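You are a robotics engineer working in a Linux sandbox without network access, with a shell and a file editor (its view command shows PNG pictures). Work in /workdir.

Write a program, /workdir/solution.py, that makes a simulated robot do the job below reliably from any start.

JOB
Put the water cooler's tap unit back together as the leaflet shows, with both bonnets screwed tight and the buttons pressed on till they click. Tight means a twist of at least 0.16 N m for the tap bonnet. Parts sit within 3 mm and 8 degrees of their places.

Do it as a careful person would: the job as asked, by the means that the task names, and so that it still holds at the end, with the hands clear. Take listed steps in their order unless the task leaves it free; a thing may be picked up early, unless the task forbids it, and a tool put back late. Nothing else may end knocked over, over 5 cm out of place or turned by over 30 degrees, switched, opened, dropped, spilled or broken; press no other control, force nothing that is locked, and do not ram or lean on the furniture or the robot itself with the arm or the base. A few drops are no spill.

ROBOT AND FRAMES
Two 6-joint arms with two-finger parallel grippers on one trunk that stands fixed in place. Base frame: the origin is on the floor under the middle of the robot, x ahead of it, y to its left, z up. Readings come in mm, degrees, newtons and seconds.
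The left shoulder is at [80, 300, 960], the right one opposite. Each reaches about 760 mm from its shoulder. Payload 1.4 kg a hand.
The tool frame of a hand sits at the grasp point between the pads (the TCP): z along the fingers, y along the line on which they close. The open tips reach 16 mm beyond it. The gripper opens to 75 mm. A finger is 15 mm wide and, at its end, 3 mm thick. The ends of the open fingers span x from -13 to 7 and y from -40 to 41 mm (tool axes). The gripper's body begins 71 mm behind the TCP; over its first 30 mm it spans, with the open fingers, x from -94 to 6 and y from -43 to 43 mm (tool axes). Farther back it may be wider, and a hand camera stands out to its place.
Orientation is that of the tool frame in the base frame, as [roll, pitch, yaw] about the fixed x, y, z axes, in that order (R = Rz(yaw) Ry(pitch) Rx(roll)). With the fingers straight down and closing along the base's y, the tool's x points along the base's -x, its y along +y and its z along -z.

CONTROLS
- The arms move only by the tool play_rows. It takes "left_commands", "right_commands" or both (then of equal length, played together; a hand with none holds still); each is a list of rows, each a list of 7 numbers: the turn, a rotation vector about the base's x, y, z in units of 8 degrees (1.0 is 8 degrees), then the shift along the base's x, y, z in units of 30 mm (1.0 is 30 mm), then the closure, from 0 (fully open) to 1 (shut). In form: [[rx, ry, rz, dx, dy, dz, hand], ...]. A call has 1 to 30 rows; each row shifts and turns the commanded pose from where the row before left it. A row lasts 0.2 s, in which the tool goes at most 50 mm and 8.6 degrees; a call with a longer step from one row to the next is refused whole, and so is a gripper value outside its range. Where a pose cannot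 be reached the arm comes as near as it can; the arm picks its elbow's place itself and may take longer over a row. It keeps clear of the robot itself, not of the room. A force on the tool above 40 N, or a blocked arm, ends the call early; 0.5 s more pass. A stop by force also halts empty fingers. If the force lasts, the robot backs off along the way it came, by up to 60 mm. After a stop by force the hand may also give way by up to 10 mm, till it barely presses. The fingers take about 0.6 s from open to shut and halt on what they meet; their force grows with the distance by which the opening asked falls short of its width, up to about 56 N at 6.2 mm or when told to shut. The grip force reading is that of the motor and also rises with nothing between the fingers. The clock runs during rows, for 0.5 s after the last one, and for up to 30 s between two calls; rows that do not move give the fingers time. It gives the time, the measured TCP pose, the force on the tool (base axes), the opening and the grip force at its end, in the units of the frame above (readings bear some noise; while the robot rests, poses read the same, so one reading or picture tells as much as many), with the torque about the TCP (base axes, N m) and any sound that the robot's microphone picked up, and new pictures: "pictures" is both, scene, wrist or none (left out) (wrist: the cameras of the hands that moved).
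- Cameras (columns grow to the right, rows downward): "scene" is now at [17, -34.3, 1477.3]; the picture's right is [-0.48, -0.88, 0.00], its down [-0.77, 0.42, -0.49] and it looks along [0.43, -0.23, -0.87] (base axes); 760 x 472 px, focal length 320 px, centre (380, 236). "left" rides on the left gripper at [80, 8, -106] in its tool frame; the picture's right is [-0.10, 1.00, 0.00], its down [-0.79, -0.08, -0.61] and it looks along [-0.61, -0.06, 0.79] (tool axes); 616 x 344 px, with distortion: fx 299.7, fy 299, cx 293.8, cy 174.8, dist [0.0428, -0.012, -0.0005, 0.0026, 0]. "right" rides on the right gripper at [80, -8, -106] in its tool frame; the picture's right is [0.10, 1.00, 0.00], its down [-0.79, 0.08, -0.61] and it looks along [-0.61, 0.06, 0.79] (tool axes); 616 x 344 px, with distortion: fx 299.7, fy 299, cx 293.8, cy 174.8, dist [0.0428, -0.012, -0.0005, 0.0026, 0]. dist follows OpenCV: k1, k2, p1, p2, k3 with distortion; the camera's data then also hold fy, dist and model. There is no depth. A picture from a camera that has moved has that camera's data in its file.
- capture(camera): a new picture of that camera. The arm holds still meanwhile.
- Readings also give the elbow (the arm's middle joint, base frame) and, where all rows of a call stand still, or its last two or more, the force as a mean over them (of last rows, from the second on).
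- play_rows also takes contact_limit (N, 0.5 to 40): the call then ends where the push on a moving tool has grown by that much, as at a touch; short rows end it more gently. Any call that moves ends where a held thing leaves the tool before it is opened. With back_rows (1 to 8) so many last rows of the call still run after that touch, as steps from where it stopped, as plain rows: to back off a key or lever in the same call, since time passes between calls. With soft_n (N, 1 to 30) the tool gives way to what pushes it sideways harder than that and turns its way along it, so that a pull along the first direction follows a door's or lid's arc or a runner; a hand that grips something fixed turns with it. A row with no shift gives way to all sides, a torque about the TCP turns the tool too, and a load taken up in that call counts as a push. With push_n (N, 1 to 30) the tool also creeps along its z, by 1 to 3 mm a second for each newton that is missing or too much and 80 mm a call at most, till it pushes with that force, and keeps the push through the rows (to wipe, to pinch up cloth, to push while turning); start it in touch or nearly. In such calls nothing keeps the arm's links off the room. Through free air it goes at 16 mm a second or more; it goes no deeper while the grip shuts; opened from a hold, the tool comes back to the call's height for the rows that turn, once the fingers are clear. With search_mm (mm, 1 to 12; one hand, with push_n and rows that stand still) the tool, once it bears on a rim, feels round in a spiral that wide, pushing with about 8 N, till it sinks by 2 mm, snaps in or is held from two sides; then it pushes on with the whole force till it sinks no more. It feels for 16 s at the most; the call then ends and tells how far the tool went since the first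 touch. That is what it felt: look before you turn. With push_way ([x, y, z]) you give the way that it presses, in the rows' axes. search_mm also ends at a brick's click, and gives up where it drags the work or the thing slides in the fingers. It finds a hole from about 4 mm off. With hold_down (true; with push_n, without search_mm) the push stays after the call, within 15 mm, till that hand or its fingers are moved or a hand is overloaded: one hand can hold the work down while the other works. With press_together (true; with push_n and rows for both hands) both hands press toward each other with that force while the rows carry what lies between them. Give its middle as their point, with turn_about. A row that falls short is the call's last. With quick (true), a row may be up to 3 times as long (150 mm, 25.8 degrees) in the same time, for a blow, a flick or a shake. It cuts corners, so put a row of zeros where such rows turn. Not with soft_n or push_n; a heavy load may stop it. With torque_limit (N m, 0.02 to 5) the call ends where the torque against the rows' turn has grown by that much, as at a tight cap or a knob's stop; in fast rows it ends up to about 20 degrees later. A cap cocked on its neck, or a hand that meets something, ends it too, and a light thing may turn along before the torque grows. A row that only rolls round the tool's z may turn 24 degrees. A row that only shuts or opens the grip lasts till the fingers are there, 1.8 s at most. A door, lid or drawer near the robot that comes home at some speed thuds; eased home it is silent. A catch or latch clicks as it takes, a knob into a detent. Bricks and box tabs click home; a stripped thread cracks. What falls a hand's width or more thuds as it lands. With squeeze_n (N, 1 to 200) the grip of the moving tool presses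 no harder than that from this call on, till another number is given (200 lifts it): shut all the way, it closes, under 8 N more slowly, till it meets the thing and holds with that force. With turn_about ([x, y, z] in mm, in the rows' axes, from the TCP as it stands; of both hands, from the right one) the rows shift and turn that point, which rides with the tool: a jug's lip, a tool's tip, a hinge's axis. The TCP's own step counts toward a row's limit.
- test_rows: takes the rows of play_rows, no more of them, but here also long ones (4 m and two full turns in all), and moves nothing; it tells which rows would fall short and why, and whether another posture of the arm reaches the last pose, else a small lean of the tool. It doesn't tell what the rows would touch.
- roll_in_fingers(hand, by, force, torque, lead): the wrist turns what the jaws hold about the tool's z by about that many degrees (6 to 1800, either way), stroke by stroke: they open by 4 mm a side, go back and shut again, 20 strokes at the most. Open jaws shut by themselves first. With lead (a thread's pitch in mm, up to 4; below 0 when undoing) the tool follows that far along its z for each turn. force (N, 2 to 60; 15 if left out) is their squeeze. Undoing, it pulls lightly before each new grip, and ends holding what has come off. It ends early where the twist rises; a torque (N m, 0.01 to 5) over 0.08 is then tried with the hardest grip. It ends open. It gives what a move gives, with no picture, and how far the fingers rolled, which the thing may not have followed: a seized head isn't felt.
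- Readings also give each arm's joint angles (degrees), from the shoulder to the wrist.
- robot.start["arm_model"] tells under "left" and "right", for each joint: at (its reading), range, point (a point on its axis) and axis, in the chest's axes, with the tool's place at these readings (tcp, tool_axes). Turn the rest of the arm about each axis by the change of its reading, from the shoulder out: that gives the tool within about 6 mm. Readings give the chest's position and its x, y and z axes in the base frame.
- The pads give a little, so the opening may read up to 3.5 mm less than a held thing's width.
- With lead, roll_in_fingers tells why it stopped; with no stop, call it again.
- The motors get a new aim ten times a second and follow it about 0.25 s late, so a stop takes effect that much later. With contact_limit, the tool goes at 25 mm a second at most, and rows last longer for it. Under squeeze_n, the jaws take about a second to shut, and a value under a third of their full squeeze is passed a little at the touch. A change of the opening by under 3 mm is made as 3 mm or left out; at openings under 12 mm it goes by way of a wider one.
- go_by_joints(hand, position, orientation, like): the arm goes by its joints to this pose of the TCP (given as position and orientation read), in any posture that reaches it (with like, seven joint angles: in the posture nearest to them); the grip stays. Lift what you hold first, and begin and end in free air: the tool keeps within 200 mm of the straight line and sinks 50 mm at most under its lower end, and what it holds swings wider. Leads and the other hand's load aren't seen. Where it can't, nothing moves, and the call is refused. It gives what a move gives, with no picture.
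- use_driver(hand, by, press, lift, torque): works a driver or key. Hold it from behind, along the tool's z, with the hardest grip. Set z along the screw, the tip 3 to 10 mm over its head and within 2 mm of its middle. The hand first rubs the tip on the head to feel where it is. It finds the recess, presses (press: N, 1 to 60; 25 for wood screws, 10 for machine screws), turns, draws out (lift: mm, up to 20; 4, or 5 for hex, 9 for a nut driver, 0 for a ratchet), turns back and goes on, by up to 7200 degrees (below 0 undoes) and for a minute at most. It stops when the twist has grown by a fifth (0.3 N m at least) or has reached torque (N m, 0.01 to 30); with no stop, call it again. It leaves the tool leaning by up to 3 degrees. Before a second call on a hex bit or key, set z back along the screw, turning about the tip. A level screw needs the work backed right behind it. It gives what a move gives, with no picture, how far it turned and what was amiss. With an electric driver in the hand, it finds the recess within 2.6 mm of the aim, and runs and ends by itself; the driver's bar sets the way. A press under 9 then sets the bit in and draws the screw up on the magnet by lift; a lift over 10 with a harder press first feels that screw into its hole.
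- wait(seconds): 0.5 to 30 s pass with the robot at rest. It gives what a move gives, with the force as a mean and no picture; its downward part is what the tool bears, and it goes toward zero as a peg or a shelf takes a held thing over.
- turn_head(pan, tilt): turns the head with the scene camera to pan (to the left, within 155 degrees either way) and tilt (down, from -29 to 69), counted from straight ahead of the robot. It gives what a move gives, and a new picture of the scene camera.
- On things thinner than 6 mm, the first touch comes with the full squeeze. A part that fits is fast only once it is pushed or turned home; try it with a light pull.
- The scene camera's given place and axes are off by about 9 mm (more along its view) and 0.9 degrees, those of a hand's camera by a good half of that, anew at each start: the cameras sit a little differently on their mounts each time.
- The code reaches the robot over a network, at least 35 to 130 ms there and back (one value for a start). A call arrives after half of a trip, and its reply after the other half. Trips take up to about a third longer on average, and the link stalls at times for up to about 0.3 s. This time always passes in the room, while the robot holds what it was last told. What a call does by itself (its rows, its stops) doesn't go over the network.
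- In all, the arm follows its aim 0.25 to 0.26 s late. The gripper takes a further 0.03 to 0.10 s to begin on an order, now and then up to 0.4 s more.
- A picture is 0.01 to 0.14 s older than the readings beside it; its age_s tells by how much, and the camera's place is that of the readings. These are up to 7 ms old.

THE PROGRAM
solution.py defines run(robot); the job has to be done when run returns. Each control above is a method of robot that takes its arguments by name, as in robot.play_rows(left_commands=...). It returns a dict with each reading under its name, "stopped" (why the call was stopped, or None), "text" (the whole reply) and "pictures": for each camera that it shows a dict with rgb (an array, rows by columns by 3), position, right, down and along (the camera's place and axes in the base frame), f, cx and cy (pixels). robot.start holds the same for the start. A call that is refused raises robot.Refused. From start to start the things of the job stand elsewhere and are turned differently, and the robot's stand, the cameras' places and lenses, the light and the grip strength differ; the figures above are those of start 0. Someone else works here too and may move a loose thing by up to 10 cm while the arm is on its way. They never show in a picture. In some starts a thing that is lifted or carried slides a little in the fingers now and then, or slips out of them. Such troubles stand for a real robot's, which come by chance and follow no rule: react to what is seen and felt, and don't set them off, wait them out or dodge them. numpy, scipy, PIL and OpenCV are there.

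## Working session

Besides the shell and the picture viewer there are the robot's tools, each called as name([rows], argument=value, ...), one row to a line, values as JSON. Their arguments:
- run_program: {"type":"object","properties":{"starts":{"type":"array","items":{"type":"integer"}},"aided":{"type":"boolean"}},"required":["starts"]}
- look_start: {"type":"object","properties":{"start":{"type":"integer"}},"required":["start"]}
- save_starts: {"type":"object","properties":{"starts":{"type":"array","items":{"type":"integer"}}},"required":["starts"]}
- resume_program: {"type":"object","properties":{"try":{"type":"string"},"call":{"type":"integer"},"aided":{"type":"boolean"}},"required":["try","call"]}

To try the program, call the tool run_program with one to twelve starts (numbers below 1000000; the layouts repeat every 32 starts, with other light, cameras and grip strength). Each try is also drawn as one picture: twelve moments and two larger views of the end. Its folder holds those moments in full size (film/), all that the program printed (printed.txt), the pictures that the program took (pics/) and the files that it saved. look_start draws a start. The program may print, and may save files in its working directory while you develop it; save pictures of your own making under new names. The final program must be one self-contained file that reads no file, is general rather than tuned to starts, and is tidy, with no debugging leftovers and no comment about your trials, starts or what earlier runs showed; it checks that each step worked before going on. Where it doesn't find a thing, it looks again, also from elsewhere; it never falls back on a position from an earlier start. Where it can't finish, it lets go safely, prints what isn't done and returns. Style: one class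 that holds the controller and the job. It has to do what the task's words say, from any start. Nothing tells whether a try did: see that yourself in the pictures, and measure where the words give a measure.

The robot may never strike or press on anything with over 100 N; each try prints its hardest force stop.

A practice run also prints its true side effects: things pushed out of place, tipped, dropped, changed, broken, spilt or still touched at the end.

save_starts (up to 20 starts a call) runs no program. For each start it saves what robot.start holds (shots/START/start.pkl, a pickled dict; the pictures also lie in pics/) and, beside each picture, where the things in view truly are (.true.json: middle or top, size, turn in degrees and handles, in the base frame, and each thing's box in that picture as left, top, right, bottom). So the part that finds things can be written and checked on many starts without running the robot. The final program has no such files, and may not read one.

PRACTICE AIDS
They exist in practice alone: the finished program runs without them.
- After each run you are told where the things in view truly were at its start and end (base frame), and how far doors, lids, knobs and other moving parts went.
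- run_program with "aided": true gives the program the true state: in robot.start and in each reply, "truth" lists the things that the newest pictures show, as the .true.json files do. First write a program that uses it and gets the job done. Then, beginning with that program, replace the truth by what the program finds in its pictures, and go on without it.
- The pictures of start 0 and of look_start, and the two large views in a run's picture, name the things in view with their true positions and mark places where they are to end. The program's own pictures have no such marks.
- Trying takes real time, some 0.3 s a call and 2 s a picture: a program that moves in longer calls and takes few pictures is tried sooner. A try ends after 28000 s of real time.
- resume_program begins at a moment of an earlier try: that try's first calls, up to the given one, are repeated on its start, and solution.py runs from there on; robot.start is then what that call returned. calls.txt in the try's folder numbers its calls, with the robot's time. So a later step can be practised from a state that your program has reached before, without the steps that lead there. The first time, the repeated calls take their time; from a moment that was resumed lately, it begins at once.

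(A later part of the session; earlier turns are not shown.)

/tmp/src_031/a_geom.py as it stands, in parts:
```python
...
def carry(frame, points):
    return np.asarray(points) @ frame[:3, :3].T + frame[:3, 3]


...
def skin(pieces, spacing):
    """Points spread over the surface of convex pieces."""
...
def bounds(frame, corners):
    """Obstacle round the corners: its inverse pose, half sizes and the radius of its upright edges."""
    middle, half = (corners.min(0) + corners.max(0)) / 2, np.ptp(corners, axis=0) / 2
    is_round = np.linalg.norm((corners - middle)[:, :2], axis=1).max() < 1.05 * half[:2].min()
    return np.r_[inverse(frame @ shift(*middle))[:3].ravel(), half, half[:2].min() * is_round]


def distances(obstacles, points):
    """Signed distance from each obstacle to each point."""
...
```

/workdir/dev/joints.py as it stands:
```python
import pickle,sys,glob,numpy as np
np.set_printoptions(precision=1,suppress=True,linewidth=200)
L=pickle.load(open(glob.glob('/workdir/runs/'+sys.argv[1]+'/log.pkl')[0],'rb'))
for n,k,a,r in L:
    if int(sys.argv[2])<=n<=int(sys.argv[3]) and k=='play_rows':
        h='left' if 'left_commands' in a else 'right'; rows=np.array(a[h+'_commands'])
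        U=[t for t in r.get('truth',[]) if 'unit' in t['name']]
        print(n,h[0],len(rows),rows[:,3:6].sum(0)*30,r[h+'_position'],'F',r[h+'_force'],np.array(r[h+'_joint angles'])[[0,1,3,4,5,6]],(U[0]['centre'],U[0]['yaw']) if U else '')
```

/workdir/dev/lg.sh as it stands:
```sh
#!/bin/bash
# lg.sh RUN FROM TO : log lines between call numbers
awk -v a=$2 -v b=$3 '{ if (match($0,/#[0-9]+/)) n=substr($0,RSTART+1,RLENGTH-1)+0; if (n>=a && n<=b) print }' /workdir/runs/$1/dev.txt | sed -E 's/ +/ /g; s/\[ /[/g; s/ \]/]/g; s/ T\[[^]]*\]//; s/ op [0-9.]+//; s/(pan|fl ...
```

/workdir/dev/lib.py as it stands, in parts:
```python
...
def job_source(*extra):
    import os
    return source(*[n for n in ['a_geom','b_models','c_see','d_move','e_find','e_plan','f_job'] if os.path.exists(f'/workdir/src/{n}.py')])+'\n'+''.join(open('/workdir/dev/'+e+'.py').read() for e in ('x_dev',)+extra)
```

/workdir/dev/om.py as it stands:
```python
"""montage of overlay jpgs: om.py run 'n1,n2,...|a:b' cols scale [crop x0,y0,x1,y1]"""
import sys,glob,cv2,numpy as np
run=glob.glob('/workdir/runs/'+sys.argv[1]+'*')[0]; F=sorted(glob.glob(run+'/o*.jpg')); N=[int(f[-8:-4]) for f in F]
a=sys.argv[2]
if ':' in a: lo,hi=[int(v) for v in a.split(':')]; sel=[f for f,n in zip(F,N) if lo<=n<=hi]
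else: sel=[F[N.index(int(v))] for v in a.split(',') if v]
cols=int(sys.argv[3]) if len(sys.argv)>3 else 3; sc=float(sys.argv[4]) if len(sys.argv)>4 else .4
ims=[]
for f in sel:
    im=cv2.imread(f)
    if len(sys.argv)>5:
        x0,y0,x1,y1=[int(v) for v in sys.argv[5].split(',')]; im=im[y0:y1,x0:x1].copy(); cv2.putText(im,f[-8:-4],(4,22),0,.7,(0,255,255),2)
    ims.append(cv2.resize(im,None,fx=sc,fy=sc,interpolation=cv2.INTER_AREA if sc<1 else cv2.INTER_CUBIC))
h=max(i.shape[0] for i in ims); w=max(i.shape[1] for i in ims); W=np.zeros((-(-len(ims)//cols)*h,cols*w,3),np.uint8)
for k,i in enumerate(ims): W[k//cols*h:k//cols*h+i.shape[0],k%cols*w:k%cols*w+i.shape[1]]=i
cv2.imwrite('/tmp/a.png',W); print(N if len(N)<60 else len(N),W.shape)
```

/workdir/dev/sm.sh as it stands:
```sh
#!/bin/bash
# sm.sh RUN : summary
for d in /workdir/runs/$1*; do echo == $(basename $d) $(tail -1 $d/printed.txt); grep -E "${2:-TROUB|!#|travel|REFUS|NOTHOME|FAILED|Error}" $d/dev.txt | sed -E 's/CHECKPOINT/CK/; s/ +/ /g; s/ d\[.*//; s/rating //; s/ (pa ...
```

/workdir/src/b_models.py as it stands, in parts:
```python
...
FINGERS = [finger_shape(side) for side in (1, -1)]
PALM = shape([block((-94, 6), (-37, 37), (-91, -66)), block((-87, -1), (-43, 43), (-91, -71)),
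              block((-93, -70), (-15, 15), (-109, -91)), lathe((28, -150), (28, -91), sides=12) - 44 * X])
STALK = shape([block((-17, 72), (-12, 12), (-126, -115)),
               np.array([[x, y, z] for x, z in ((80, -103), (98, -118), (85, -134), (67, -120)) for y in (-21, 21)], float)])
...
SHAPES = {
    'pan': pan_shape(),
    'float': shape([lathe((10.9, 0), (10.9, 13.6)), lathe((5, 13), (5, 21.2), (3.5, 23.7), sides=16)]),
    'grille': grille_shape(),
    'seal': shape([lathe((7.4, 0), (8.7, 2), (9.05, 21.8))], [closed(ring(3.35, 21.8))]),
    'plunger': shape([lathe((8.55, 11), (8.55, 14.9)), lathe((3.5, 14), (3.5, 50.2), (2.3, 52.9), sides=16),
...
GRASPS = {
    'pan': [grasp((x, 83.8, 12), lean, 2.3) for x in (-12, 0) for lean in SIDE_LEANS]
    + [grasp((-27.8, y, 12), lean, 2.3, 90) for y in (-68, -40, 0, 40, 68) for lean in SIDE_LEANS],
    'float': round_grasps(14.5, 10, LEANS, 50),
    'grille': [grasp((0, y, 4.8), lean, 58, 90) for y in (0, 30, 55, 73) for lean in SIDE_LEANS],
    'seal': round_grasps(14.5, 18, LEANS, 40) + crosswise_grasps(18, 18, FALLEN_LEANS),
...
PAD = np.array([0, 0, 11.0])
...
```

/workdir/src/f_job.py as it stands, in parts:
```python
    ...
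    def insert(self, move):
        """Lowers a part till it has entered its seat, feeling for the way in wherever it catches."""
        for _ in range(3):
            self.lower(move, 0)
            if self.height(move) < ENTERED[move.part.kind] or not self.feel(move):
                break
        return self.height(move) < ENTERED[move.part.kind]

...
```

```bash
cd /workdir && bash dev/sm.sh 032 "TROUB|!#|travel|REFUS|HOME|FAILED|Error|PLAN" | uniq | awk '!/get out of the way/ || !s++' | cut -c1-130
```

```text
== 032_start68 calls 280 cpu 59
 PLAN pan 0 left grasp 7 lean 45 19.8 to [-0.8 -0. 19. ] [-0.2 -0. 1. ] 1s
 HOME pan behind [-0.6 -0.4] above [0.2 0.4] 
 PLAN float 0 right grasp 6 lean 48 17.4 to [-0.3 0. 18.7] [-0.2 0. 1. ] 1s
 HOME float behind [-1. -1.2] above [ 0.1 -0. ]
 PLAN grille 0 right grasp 30 lean -20 15.6 to [-1.2 0. 38.8] [-0.3 0. 1. ] 1s
 !#185 stopped in row 6 (right hand): the held thing left the tool; the commanded pose is now the measured one
 travel right False [585.3 -93.5 826.8] 0s
 TROUBLE #186 the grille slipped out
 PLAN grille 0 right grasp 30 lean -20 16.0 to [-1.2 0. 38.8] [-0.3 0. 1. ] 1s
 HOME grille behind [ 0.7 -0.2] above [2.9 2.6]
== 032_start69 calls 345 cpu 64
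 PLAN pan 0 right grasp 25 lean 45 17.6 to [-1.4 0. 20.9] [-0.3 0. 1. ] 1s
 NOTHOME pan behind [1.1 0.9] above [6.6 5.7] 
 HOME pan behind [0.3 1.1] above [1.3 1.6] 
 PLAN float 0 left grasp 6 lean 48 17.6 to [-0.3 -0. 18.7] [-0.2 -0. 1. ] 1s
 NOTHOME float behind [-0.8 -0.6] above [2.8 2.6]
 NOTHOME float behind [-0.4 -0.1] above [3.2 3. ]
 NOTHOME float behind [-0.5 -0.2] above [3.1 2.9]
 NOTHOME float behind [-0.4 -0.6] above [2. 1.7]
 TROUBLE #236 the float did not go home
 PLAN float 0 right grasp 4 lean 35 15.6 to [-0.5 0. 19.4] [-0.3 0. 1. ] 2s
 HOME float behind [-0.1 0.1] above [0.8 0.8]
 PLAN grille 0 right grasp 28 lean -45 11.2 to [-0.8 -0. 37.1] [-0.2 0. 1. ] 1s
 HOME grille behind [0.7 1. ] above [3.8 3.2]
== 032_start71 calls 314 cpu 134
 PLAN pan None left grasp 48 lean -20 23.7 to [-140. 340. 0.] [0. 0. 1.] 1s
 PLAN pan 0 right grasp 26 lean 52 18.2 to [-0.8 0. 19. ] [-0.2 0. 1. ] 1s
 NOTHOME pan behind [-0.1 -0.1] above [5.9 5.4] 
 NOTHOME pan behind [-0.2 -0.7] above [5.2 5.3] 
 NOTHOME pan behind [1.6 0.6] above [0.7 1.6] 
 HOME pan behind [0.6 0.4] above [1.8 3.1] 
 PLAN float 0 right grasp 6 lean 48 15.9 to [-0.3 0. 18.7] [-0.2 -0. 1. ] 2s
 HOME float behind [ 0. -0.2] above [-0.7 -0.8]
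 TROUBLE #314 the right hand did not get out of the way
 FAILED grille 0
== 032_start74 calls 359 cpu 115
 PLAN pan 0 right grasp 58 lean 0 18.8 to [-0.8 0. 19. ] [-0.2 0. 1. ] 1s
 HOME pan behind [0.1 0.9] above [1.8 1.8] 
 PLAN float 0 left grasp 6 lean 48 17.6 to [-0.3 0. 18.7] [-0.2 -0. 1. ] 1s
 HOME float behind [0. 0.2] above [0.8 0.9]
 PLAN grille 0 right grasp 21 lean -20 15.5 to [-2. 0. 40.9] [-0.4 0. 0.9] 2s
 travel right False [387. 35. 829.6] 0s
 travel right False [387. 35. 821.6] 3s
 travel right False [387. 35. 814.6] 3s
 TROUBLE #152 the way with the grille is blocked
 PLAN drag grille left [ 20.1 -34.8 0. ] 17.5 [ 0.3 -0.7 -0.7] [ 6.3 -22.3 15.9] 5s
 PLAN drag grille right [-34.8 20.1 0. ] 17.5 [ 0. -0. -1.] [ 2.1 -22.8 15.8] 4s
 TROUBLE #218 found no way to grasp the grille and seat it
 PLAN grille None right grasp 4 lean 0 25.4 to [ -80. -260. 0.] [0. 0. 1.] 4s
 PLAN grille 0 right grasp 21 lean -20 12.4 to [-2. 0. 40.9] [-0.4 -0. 0.9] 2s
 travel right False [386.6 39.6 828.6] 0s
 travel right False [386.6 39.6 820.6] 3s
 travel right False [386.6 39.6 813.6] 3s
 TROUBLE #267 the way with the grille is blocked
 PLAN grille None right grasp 22 lean 0 26.9 to [-140. 40. 0.] [0. 0. 1.] 4s
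 PLAN grille 0 left grasp 29 lean -35 10.1 to [-1.2 -0. 38.8] [-0.3 0. 1. ] 2s
 travel left False [382.9 58.4 827. ] 5s
 HOME grille behind [0.7 0.9] above [1.9 0.7]
== 032_start77 calls 282 cpu 71
 PLAN pan 0 left grasp 57 lean -20 15.7 to [-0.4 0. 17.1] [-0.2 0. 1. ] 1s
 TROUBLE #54 the hand did not reach the pan
 PLAN pan 0 left grasp 57 lean -20 14.8 to [-0.4 0. 17.1] [-0.2 0. 1. ] 1s
 TROUBLE #72 the hand did not reach the pan
 PLAN pan 0 left grasp 57 lean -20 12.6 to [-0.4 0. 17.1] [-0.2 -0. 1. ] 1s
 TROUBLE #92 the hand did not reach the pan
 PLAN pan 0 left grasp 47 lean -35 16.6 to [-0.4 0. 17.1] [-0.2 0. 1. ] 4s
 TROUBLE #112 the hand did not reach the pan
 PLAN pan 0 left grasp 57 lean -20 8.2 to [-0.4 0. 17.1] [-0.2 -0. 1. ] 4s
 TROUBLE #128 the hand did not reach the pan
 PLAN pan 0 left grasp 47 lean -35 12.7 to [-0.4 0. 17.1] [-0.2 -0. 1. ] 4s
 TROUBLE #147 the hand did not reach the pan
 PLAN pan 0 left grasp 57 lean -20 3.4 to [-0.4 0. 17.1] [-0.2 0. 1. ] 4s
 TROUBLE #164 the hand did not reach the pan
 PLAN pan 0 left grasp 57 lean -20 -1.4 to [-0.4 0. 17.1] [-0.2 0. 1. ] 4s
 TROUBLE #184 the hand did not reach the pan
 PLAN pan 0 left grasp 56 lean -35 9.5 to [-0.4 0. 17.1] [-0.2 0. 1. ] 4s
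 TROUBLE #209 the hand did not reach the pan
 PLAN pan 0 left grasp 56 lean -35 5.7 to [-0.4 -0. 17.1] [-0.2 0. 1. ] 4s
 TROUBLE #230 the pan has moved
 PLAN pan 0 left grasp 57 lean -20 14.9 to [-0.4 0. 17.1] [-0.2 0. 1. ] 1s
 TROUBLE #251 the hand did not reach the pan
 PLAN pan 0 left grasp 56 lean -35 16.3 to [-0.4 0. 17.1] [-0.2 0. 1. ] 1s
 TROUBLE #262 the way to the pan is blocked
 PLAN pan 0 left grasp 56 lean -35 12.9 to [-0.4 -0. 17.1] [-0.2 -0. 1. ] 1s
 TROUBLE #271 the way to the pan is blocked
 PLAN pan 0 left grasp 56 lean -35 8.2 to [-0.4 0. 17.1] [-0.2 -0. 1. ] 4s
 TROUBLE #280 the way to the pan is blocked
 FAILED pan 0
```

```bash
cd /workdir && bash dev/lg.sh 032_start77 34 56 150 | tail -12; python3 dev/joints.py 032_start77 38 55 | cut -c1-140; ls runs/032_start77/o*.jpg | sed 's/.*o0*//; s/.jpg//' | head -30 | tr '\n' ' '; rm -f /tmp/a.png; python3 dev/om.py 032_start77 40:62 2 0.6
```

```text
 > take #42
 #45 L un98 pa78 @mat [-162.4 244.1 -0.9] ax[0.6 -0.1] y4.6 d[0.3 0.1 -1.2] t0
 #47 L un99 pa85 @mat [-162.4 244.1 -0.6] ax[0.7 -0.] y4.6 d[0.4 0. -0.9] t0
 #49 L un99 pa87 @mat [-162.3 244. -0.5] ax[0.8 -0.] y4.6 d[0.4 -0. -0.7] t0
 settle 5 [-2.1 -0.6 0.1 -0.7 -0.5 -6.2] FAIL
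 TROUBLE #54 the hand did not reach the pan
 PLAN pan 0 left grasp 57 lean -20 rating 14.8 to [-0.4 0. 17.1] [-0.2 0. 1.] 1s
38 l 7 [-69.2  76.7  11.4] [295.6, 499.4, 1037.4] F [1.0, 0.5, 0.4] [-40.    3.1  87.7  72.1  90.4  -0.2] 
39 r 30 [178.  179.7 -30.2] [472.8, -320.5, 1007.7] F [0.6, -0.4, 1.7] [-8.  27.5 63.9 76.6 89.  51.8] 
40 r 4 [-14.9   8.7 -73.9] [459.6, -312.3, 933.5] F [0.0, 0.7, 0.7] [-6.3 36.4 67.1 76.5 90.2 46.1] 
42 r 29 [-166.5 -187.5  109.1] [295.5, -499.4, 1037.2] F [1.1, -0.7, 0.6] [-40.4   3.1  87.7  72.2  89.7   0. ] 
43 l 2 [0. 0. 0.] [295.2, 498.7, 1037.2] F [1.0, 0.1, 0.4] [-40.2   3.   87.9  72.1  90.    0.1] 
44 l 30 [ -29.9 -307.7 -202.4] [263.1, 188.6, 839.3] F [0.1, 0.2, 0.3] [ 44.5  21.2 120.   53.9 102.4 -39.5] ([410.0, 30.0, 829.0], -90.0)
46 l 8 [ -0.7  12.2 -43. ] [262.4, 199.1, 795.7] F [-1.7, 0.0, 0.1] [ 43.2  27.1 124.4  44.1 102.7 -41.2] ([410.0, 30.0, 829.0], -90.0)
48 l 4 [ -0.6   4.6 -21. ] [261.5, 203.7, 775.1] F [-0.5, 0.0, 0.2] [ 42.6  30.2 126.2  38.9 102.9 -41.8] ([410.0, 30.0, 829.0], -90.0)
50 l 2 [ 1.4 -2.5 -7.9] [261.7, 204.2, 773.6] F [-0.6, -1.4, 7.9] [ 42.6  30.6 126.2  38.7 102.9 -42.1] ([410.0, 30.0, 829.0], -90.0)
51 l 2 [-0.4 -0.5 -2.6] [261.8, 203.7, 773.5] F [-0.2, -0.7, 8.6] [ 42.7  31.1 125.6  39.3 103.  -41.9] ([410.0, 30.0, 829.0], -90.0)
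52 l 2 [ 0.3 -0.7 -2.3] [262.1, 203.4, 773.0] F [0.7, -1.3, 8.5] [ 42.8  31.8 124.8  40.1 103.1 -41.7] ([410.0, 30.0, 829.0], -90.0)
53 l 2 [ 0.6 -0.7 -2.1] [262.3, 204.0, 773.2] F [-0.8, -1.7, 10.2] [ 43.   32.6 124.1  40.8 103.8 -41.1] ([410.0, 30.0, 829.0], -90.0)
54 l 2 [-0.  -1.   0.7] [262.4, 203.9, 773.2] F [0.7, -3.8, 10.9] [ 43.1  32.5 124.3  40.6 103.9 -41.1] ([410.0, 30.0, 829.0], -90.0)
55 l 8 [  3.5 -11.9  55.7] [266.0, 193.3, 810.8] F [0.5, 0.8, -0.2] [ 44.   27.  120.8  49.2 103.6 -39.8] ([410.0, 30.0, 829.0], -90.0)
3 5 7 10 12 14 16 18 20 23 25 27 29 31 33 36 41 45 47 49 60 64 67 78 84 87 99 104 107 118 [3, 5, 7, 10, 12, 14, 16, 18, 20, 23, 25, 27, 29, 31, 33, 36, 41, 45, 47, 49, 60, 64, 67, 78, 84, 87, 99, 104, 107, 118, 121, 123, 135, 139, 142, 153, 157, 159, 170, 175, 179, 191, 197, 204, 216, 223, 230, 236, 242, 246, 257, 261, 267, 270, 276, 279] (1239, 1478, 3)
```

View /tmp/a.png

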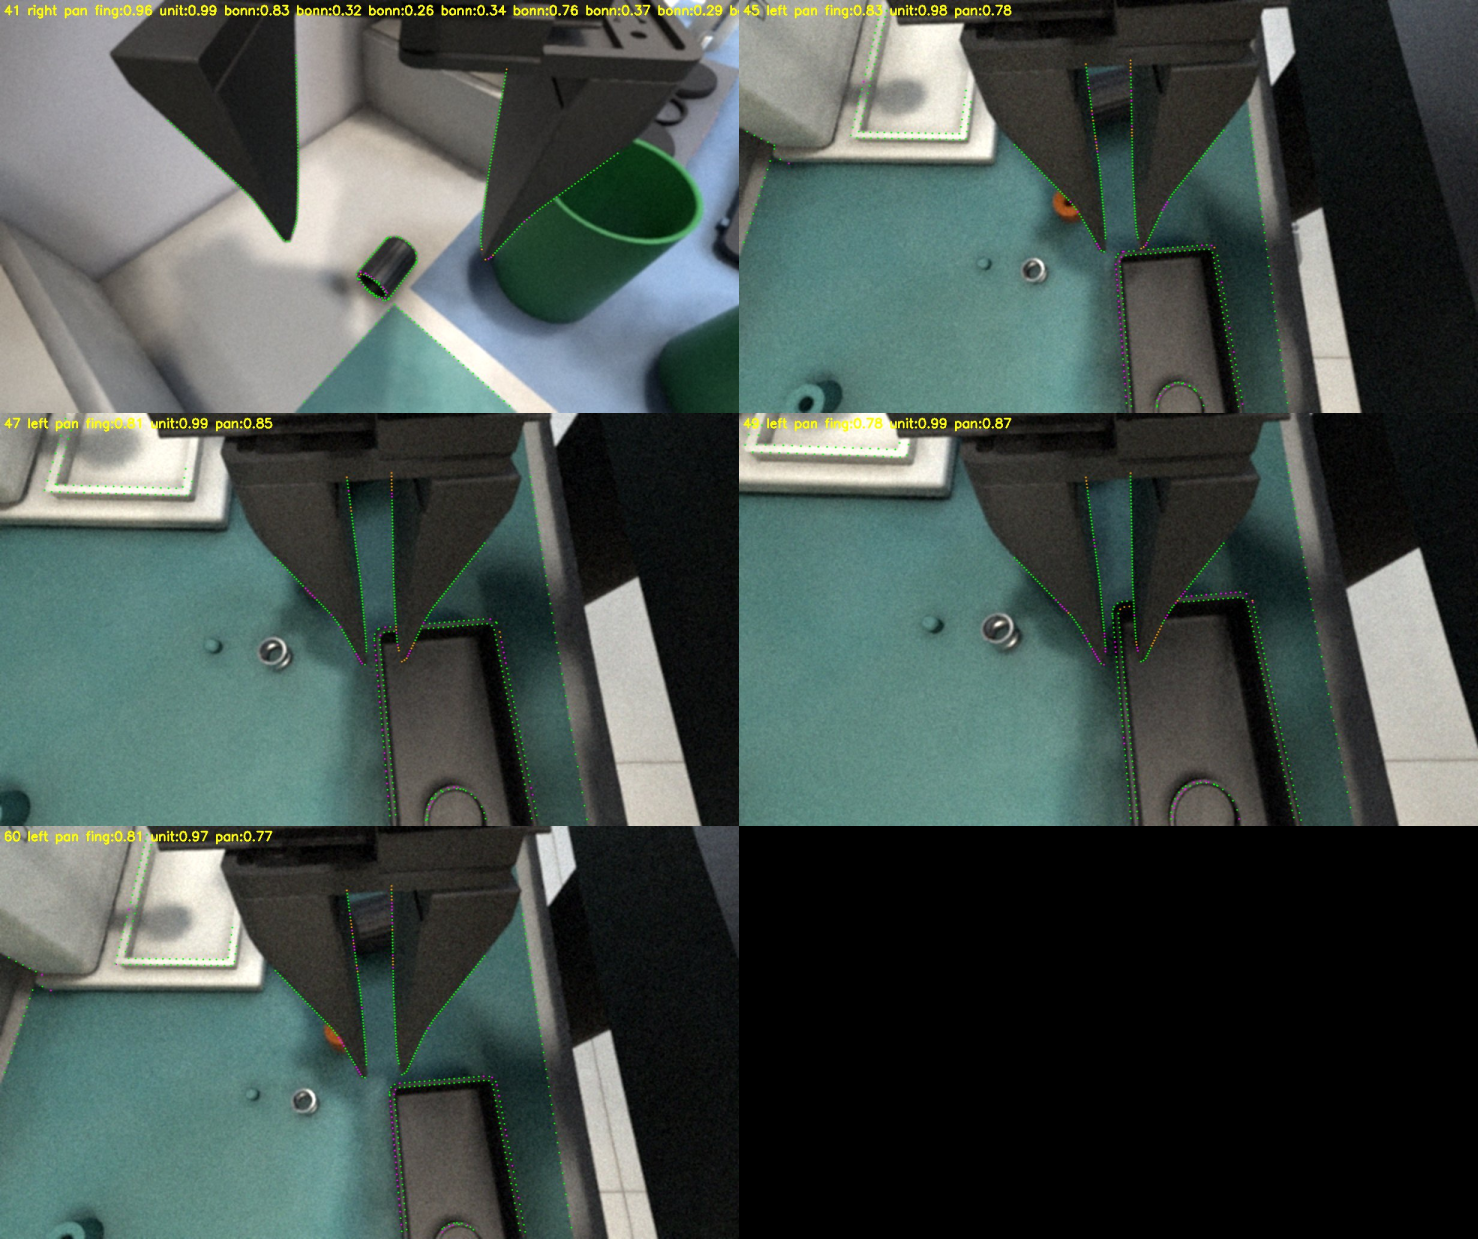

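```bash
cd /workdir && export OMP_NUM_THREADS=1 OPENBLAS_NUM_THREADS=1; cat > /tmp/t.py <<'E'
import sys
sys.path.insert(0,'/workdir/dev'); from lib import *
exec(job_source())
F=skin(FINGERS[0].pieces,1.5); B=skin(PALM.pieces+STALK.pieces,6)
for kind in ('pan','grille'):
    O=np.array([bounds(np.eye(4),w.corners) for w in SHAPES[kind].walls]); out=[]
    for k,g in enumerate(GRASPS[kind]):
        f=F+[0,g.width/2+5,0]; P=np.vstack([f,f*[1,-1,1],B]); out.append('%d:%.1f'%(g.lean,distances(O,carry(g.hold,P)).min()))
        if k%9==8: print(kind,carry(GRASPS[kind][k-4].hold,PAD).round(),*out); out=[]
E
python3 /tmp/t.py; bash dev/lg.sh 032_start71 296 320 150 | uniq | head -20; python3 dev/joints.py 032_start71 305 316 | cut -c1-140
```

```text
pan [-12.  84.  17.] -52:-1.1 -45:-1.1 -35:-0.9 -20:5.0 0:5.0 20:5.0 35:3.3 45:1.5 52:0.0
pan [ 0. 84. 17.] -52:-1.1 -45:-1.0 -35:-1.0 -20:0.5 0:5.0 20:5.0 35:5.0 45:5.0 52:5.0
pan [-28. -68.  17.] -52:-1.1 -45:-0.9 -35:4.8 -20:5.0 0:5.0 20:5.0 35:3.3 45:1.5 52:0.0
pan [-28. -40.  17.] -52:-1.0 -45:-1.1 -35:3.0 -20:5.0 0:5.0 20:5.0 35:5.0 45:5.0 52:5.0
pan [-28.   0.  17.] -52:-1.1 -45:-1.1 -35:-0.9 -20:5.0 0:5.0 20:5.0 35:5.0 45:5.0 52:5.0
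pan [-28.  40.  17.] -52:-1.1 -45:-1.1 -35:-1.1 -20:5.0 0:5.0 20:5.0 35:5.0 45:5.0 52:5.0
pan [-28.  68.  17.] -52:-1.1 -45:-1.1 -35:-1.1 -20:-1.1 0:0.7 20:5.0 35:5.0 45:5.0 52:0.9
grille [ 0.  0. 10.] -52:5.0 -45:5.0 -35:5.0 -20:5.0 0:5.0 20:5.0 35:5.0 45:5.0 52:5.0
grille [ 0. 30. 10.] -52:5.0 -45:5.0 -35:5.0 -20:5.0 0:5.0 20:5.0 35:5.0 45:5.0 52:5.0
grille [ 0. 55. 10.] -52:5.0 -45:5.0 -35:5.0 -20:5.0 0:5.0 20:5.0 35:5.0 45:5.0 52:5.0
grille [ 0. 73. 10.] -52:5.0 -45:5.0 -35:5.0 -20:5.0 0:5.0 20:5.0 35:5.0 45:5.0 52:5.0
 #297 L un80 pa68 fl86 R un69 un83 pa55 fl79 @right [0.1 0.9 25.3] ax[-12.2 1.4] y-8.8 d[1.1 -0.8 -1.1] t12
 settle 5 [1.5 -0.6 -0.8 -0. 0.2 -0.1] 
 nudge #303 [0.8 -0.4 -0.6 -0.6 -1.1 -0.7] h 2.3 F[-0.6 0.4 0.4]
 nudge #304 [0.9 -0.6 -0.2 0.4 0.4 0.4] h -1.4 F[-0.3 -1.3 0.9]
 > tuck #305
 settle 2 [-0.6 -0.3 1. -1.1 -0. 1.3] FAIL
 #309 L un86 pa72 fl89 R un70 un81 pa85 fl50 @right [-1. 0.1 17.8] ax[-12.2 -0.4] y-11.5 d[1. -1. -0.6] t12
 HOME float behind [0. -0.2] above [-0.7 -0.8] @unit [-0.6 0.4 12.] ax[0. 0.] y0.0 d[0.9 -0.6 -0.3] t0
 > leave_seated #309
 #313 L un85 pa53 fl86 R un68 un82 pa26 fl90 @unit [-1. 0.5 14.8] ax[-1.1 1.1] y0.0 d[0.3 -0.3 -1.4] t0
 INSTALLED float 0
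 CHECKPOINT grille0 call 313 t 429.4 cpu 52
 TROUBLE #314 the right hand did not get out of the way
 FAILED grille 0
 TROUBLE #314 the right hand did not get out of the way
305 r 2 [0.2 0.8 2.6] [373.6, -11.0, 794.3] F [0.2, 0.3, -0.1] [ 58.2  34.5 123.9 -14.8 143.8  49.3] ([410.0, -20.0, 829.0], -90.0)
306 r 1 [-1.4  1.   4. ] [373.4, -11.0, 794.7] F [1.3, 1.2, -1.2] [ 58.2  34.4 123.8 -14.6 143.7  49.4] ([410.0, -20.0, 829.0], -90.0)
307 r 1 [ 0.6 -1.2  0.6] [373.6, -11.5, 794.8] F [0.4, 0.3, -1.2] [ 58.2  34.3 123.9 -14.2 143.9  51.4] ([410.0, -20.0, 829.0], -90.0)
310 r 2 [0. 0. 0.] [373.2, -11.3, 794.8] F [0.9, 1.2, 0.0] [ 58.2  34.3 123.9 -14.2 144.   51.4] ([410.0, -20.0, 829.0], -90.0)
311 r 9 [-24.5   7.6  44.8] [346.8, -8.0, 834.9] F [0.3, -0.2, -1.0] [ 62.1  25.8 123.8  -0.8 145.8  56.6] ([410.0, -20.0, 829.0], -90.0)
314 l 25 [-109.8  392.    71.6] [291.6, 498.1, 1037.1] F [0.8, 0.5, 0.8] [-40.3   2.7  88.2  72.4  90.5   0. ] ([410.0, -20.0, 829.0], -90.0
```

```bash
cd /workdir && bash dev/lg.sh 032_start71 64 200 135 | sed -n '8,75p'
```

```text
 settle 2 [-0. -0.3 -1. -0.3 -0. -0.7] 
 #83 R un99 pa68 @right [-139.6 328.1 30.5] ax[1.2 2.3] y-0.0 d[0. 3.7 -0.7] t2
 > mate #83
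 #88 R un76 pa84 @right [6.8 0.6 53.] ax[-14.2 -2.5] y-1.8 d[1.3 3.1 -0.6] t14
 #93 L un88 pa65 R un72 un78 pa87 @right [1.9 -0.6 34.2] ax[-13.2 -2.1] y-1.0 d[0.7 0. -0.4] t14
 settle 7 [-0.3 -0.7 0.2 -1. -1.1 -1.3] 
 #102 L un90 pa64 R un77 pa80 @right [4.9 7.5 34.] ax[-13.3 -3.2] y-1.5 d[0.7 2.8 -0.6] t14
 settle 1 [0.1 -0.8 -0. -0.6 -0.3 -0.8] 
 #105 L un88 pa64 R un79 pa80 @right [3.3 4.2 33.4] ax[-13.1 -2.6] y-1.0 d[1.1 2.7 -0.2] t14
 settle 6 [0.4 -1.1 -0.1 -0.6 -0.4 -0.6] 
 #113 L un89 pa63 R un72 un71 pa79 @right [4.9 3.2 32.7] ax[-13. -2.2] y-1.3 d[0.8 2.7 0.1] t13
 settle 4 [0.7 -1.2 -0.2 0.2 -0.6 -0.3] 
 > slot_in #117
 nudge #118 [0.7 -1.3 -0.2 -0.1 -0.4 1.] h 3.8 F[-1. -0.8 -0.8]
 nudge #119 [0.7 -1.2 -0.2 -0.3 -0.4 0.4] h -1.1 F[-0.8 -1.6 0.2]
 nudge #120 [-0.7 -1.6 -0.6 -0.1 -4. -1.9] h 0.9 F[-0.8 1.9 -0.8]
 settle 2 [-0.7 -1.5 -0.8 -0.1 -3.9 -1.8] FAIL
 nudge #123 [-0.9 0. -0.8 -1.2 -3.2 -4.1] h 3.4 F[0.4 -0.1 -1.7]
 settle 2 [-0.9 -0.4 -0.5 -1.2 -3.3 -2.6] FAIL
 > tuck #126
 #128 L un87 pa72 R un76 pa86 @right [4.4 -0.6 23.8] ax[-14.1 -0.2] y0.1 d[1. 0.4 0.2] t14
 settle 1 [-0.5 -1.7 -0.3 -0.5 -0.9 -1.2] 
 #131 L un84 pa68 R un65 un77 pa84 @right [-0.8 -1.5 23.9] ax[-12.4 -0.2] y-0.0 d[0.2 -0.6 0.4] t12
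 NOTHOME pan behind [-0.1 -0.1] above [5.9 5.4] 
 #134 L un90 pa71 R un84 pa89 @right [0.9 1.8 32.7] ax[-12.8 -0.4] y0.0 d[0.8 -0.3 0.1] t13
 settle 8 [0.2 -2.3 -0.3 0.2 0. 0.1] FAIL
 #144 L un89 pa69 R un84 pa84 @right [2.7 3.8 31.3] ax[-11.7 -2.4] y-1.0 d[0.8 -0.7 -0.2] t12
 settle 3 [-0.2 -0.6 0.1 -0.4 -0.5 0.] 
 #149 L un88 pa60 R un84 pa83 @right [5. 5.6 32.9] ax[-13.5 -3.1] y-1.6 d[0.7 2.9 -0.7] t14
 settle 3 [0. -0.6 -0. -0.5 -0.5 -0.1] 
 #154 L un89 pa65 R un78 pa86 @right [4.9 0.9 33.6] ax[-13.6 -2.3] y-1.4 d[0.6 0.4 -0.] t14
 settle 4 [0.1 -0.6 0.1 -0.6 0. 0.1] 
 #160 L un90 pa65 R un82 pa73 @right [5.3 5.2 31.8] ax[-13.2 -2.8] y-1.7 d[1.1 2.6 0.2] t14
 settle 1 [0. -1. -0.1 0.8 0.3 -0.2] 
 > slot_in #161
 nudge #162 [-0.1 -0.7 -0.1 -0.5 -0.2 0.1] h 4.5 F[-0.4 0.9 -0.6]
 nudge #163 [-0. -1.1 -0.2 0.6 -0.2 0.7] h -0.6 F[-0.3 -0.2 -0.3]
 nudge #164 [-0.5 -1.1 -0.6 0.5 -3.5 -0.8] h -0.2 F[-0.7 1.7 -1.7]
 settle 2 [-0.6 -1.1 -0.5 0.3 -3.4 -1.1] FAIL
 nudge #167 [-1. 0.4 -0.6 -0.3 -3.2 -3.2] h 2.2 F[0.3 0.8 -1.7]
 settle 2 [-0.9 0.4 -0.5 -0.6 -2.9 -2.7] FAIL
 > tuck #170
 #172 L un86 pa64 R un80 pa83 @right [1.7 -0.2 23.4] ax[-14.4 -0.3] y0.2 d[1.2 -0.2 -0.2] t15
 settle 2 [-0.5 -0.4 -0.3 -1.1 -1.1 -1.4] FAIL
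 #176 L un84 pa65 R un78 pa84 @right [-0.2 -0.8 23.5] ax[-13.5 -0.1] y-0.2 d[0.6 0.2 -0.1] t14
 settle 2 [-0.4 -0.8 -0.1 -1.9 0.3 -1.6] FAIL
 #180 L un87 pa66 R un72 un73 pa85 @right [-1.2 -1.3 23.9] ax[-13.1 0.1] y-0.2 d[0.6 -0.3 0.4] t13
 NOTHOME pan behind [-0.2 -0.7] above [5.2 5.3] 
 #183 L un90 pa74 R un79 pa81 @right [1.8 -0.1 32.8] ax[-13.4 -0.1] y-0.4 d[0.6 -0.1 0.2] t14
 settle 4 [-0. -1.3 0. -1. -0.2 -0.5] 
 #189 L un91 pa45 pa62 R un85 pa74 pa87 @right [6.6 7.3 30.3] ax[-12.7 -1.1] y-2.1 d[3.4 3.1 -3.2] t13
 settle 3 [0.4 -0.4 0.2 -0.1 0.5 0.1] 
 #194 L un89 pa58 R un70 un64 pa86 @right [4.6 1.8 32.6] ax[-13.8 -2.2] y-1.3 d[2.3 3.4 -3.] t15
 settle 2 [0.3 -0.3 -0.1 -0.2 -0.5 -0.9] 
 #198 L un89 pa67 R un70 un66 pa85 @right [3.5 -0.9 36.] ax[-13.6 -3.9] y-1.0 d[1.2 0.3 0.4] t14
 settle 3 [0.1 -0.3 -0.2 0.6 0. 0.4] 
```

```bash
cd /workdir && ls && wc -l src/*.py dev/*.py
```

```text
all_starts.txt
dev
pics
runs
shots
solution.py
src
start0
tools_list.py
   356 src/a_geom.py
   212 src/b_models.py
    74 src/b_models_dev.py
   281 src/c_see.py
   242 src/d_move.py
   149 src/e_find.py
   223 src/e_plan.py
   608 src/f_job.py
    61 dev/ba.py
    42 dev/ba2.py
    26 dev/base0.py
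    58 dev/base1.py
     6 dev/build.py
    52 dev/bundle.py
     7 dev/calls.py
    18 dev/det.py
    10 dev/ed.py
    43 dev/edg.py
     8 dev/joints.py
    43 dev/kin.py
    31 dev/lash.py
    19 dev/lash2.py
    51 dev/layouts.py
    28 dev/lib.py
    22 dev/mont.py
    16 dev/om.py
    20 dev/room.py
    16 dev/selfgrip.py
    24 dev/sfm.py
    11 dev/smoke.py
    34 dev/surv.py
    23 dev/trays.py
    21 dev/why.py
   134 dev/x_dev.py
     3 dev/x_e1.py
    23 dev/x_e2.py
    16 dev/x_e3.py
    31 dev/x_grip.py
     3 dev/x_run.py
    24 dev/x_settle.py
  3069 total
```

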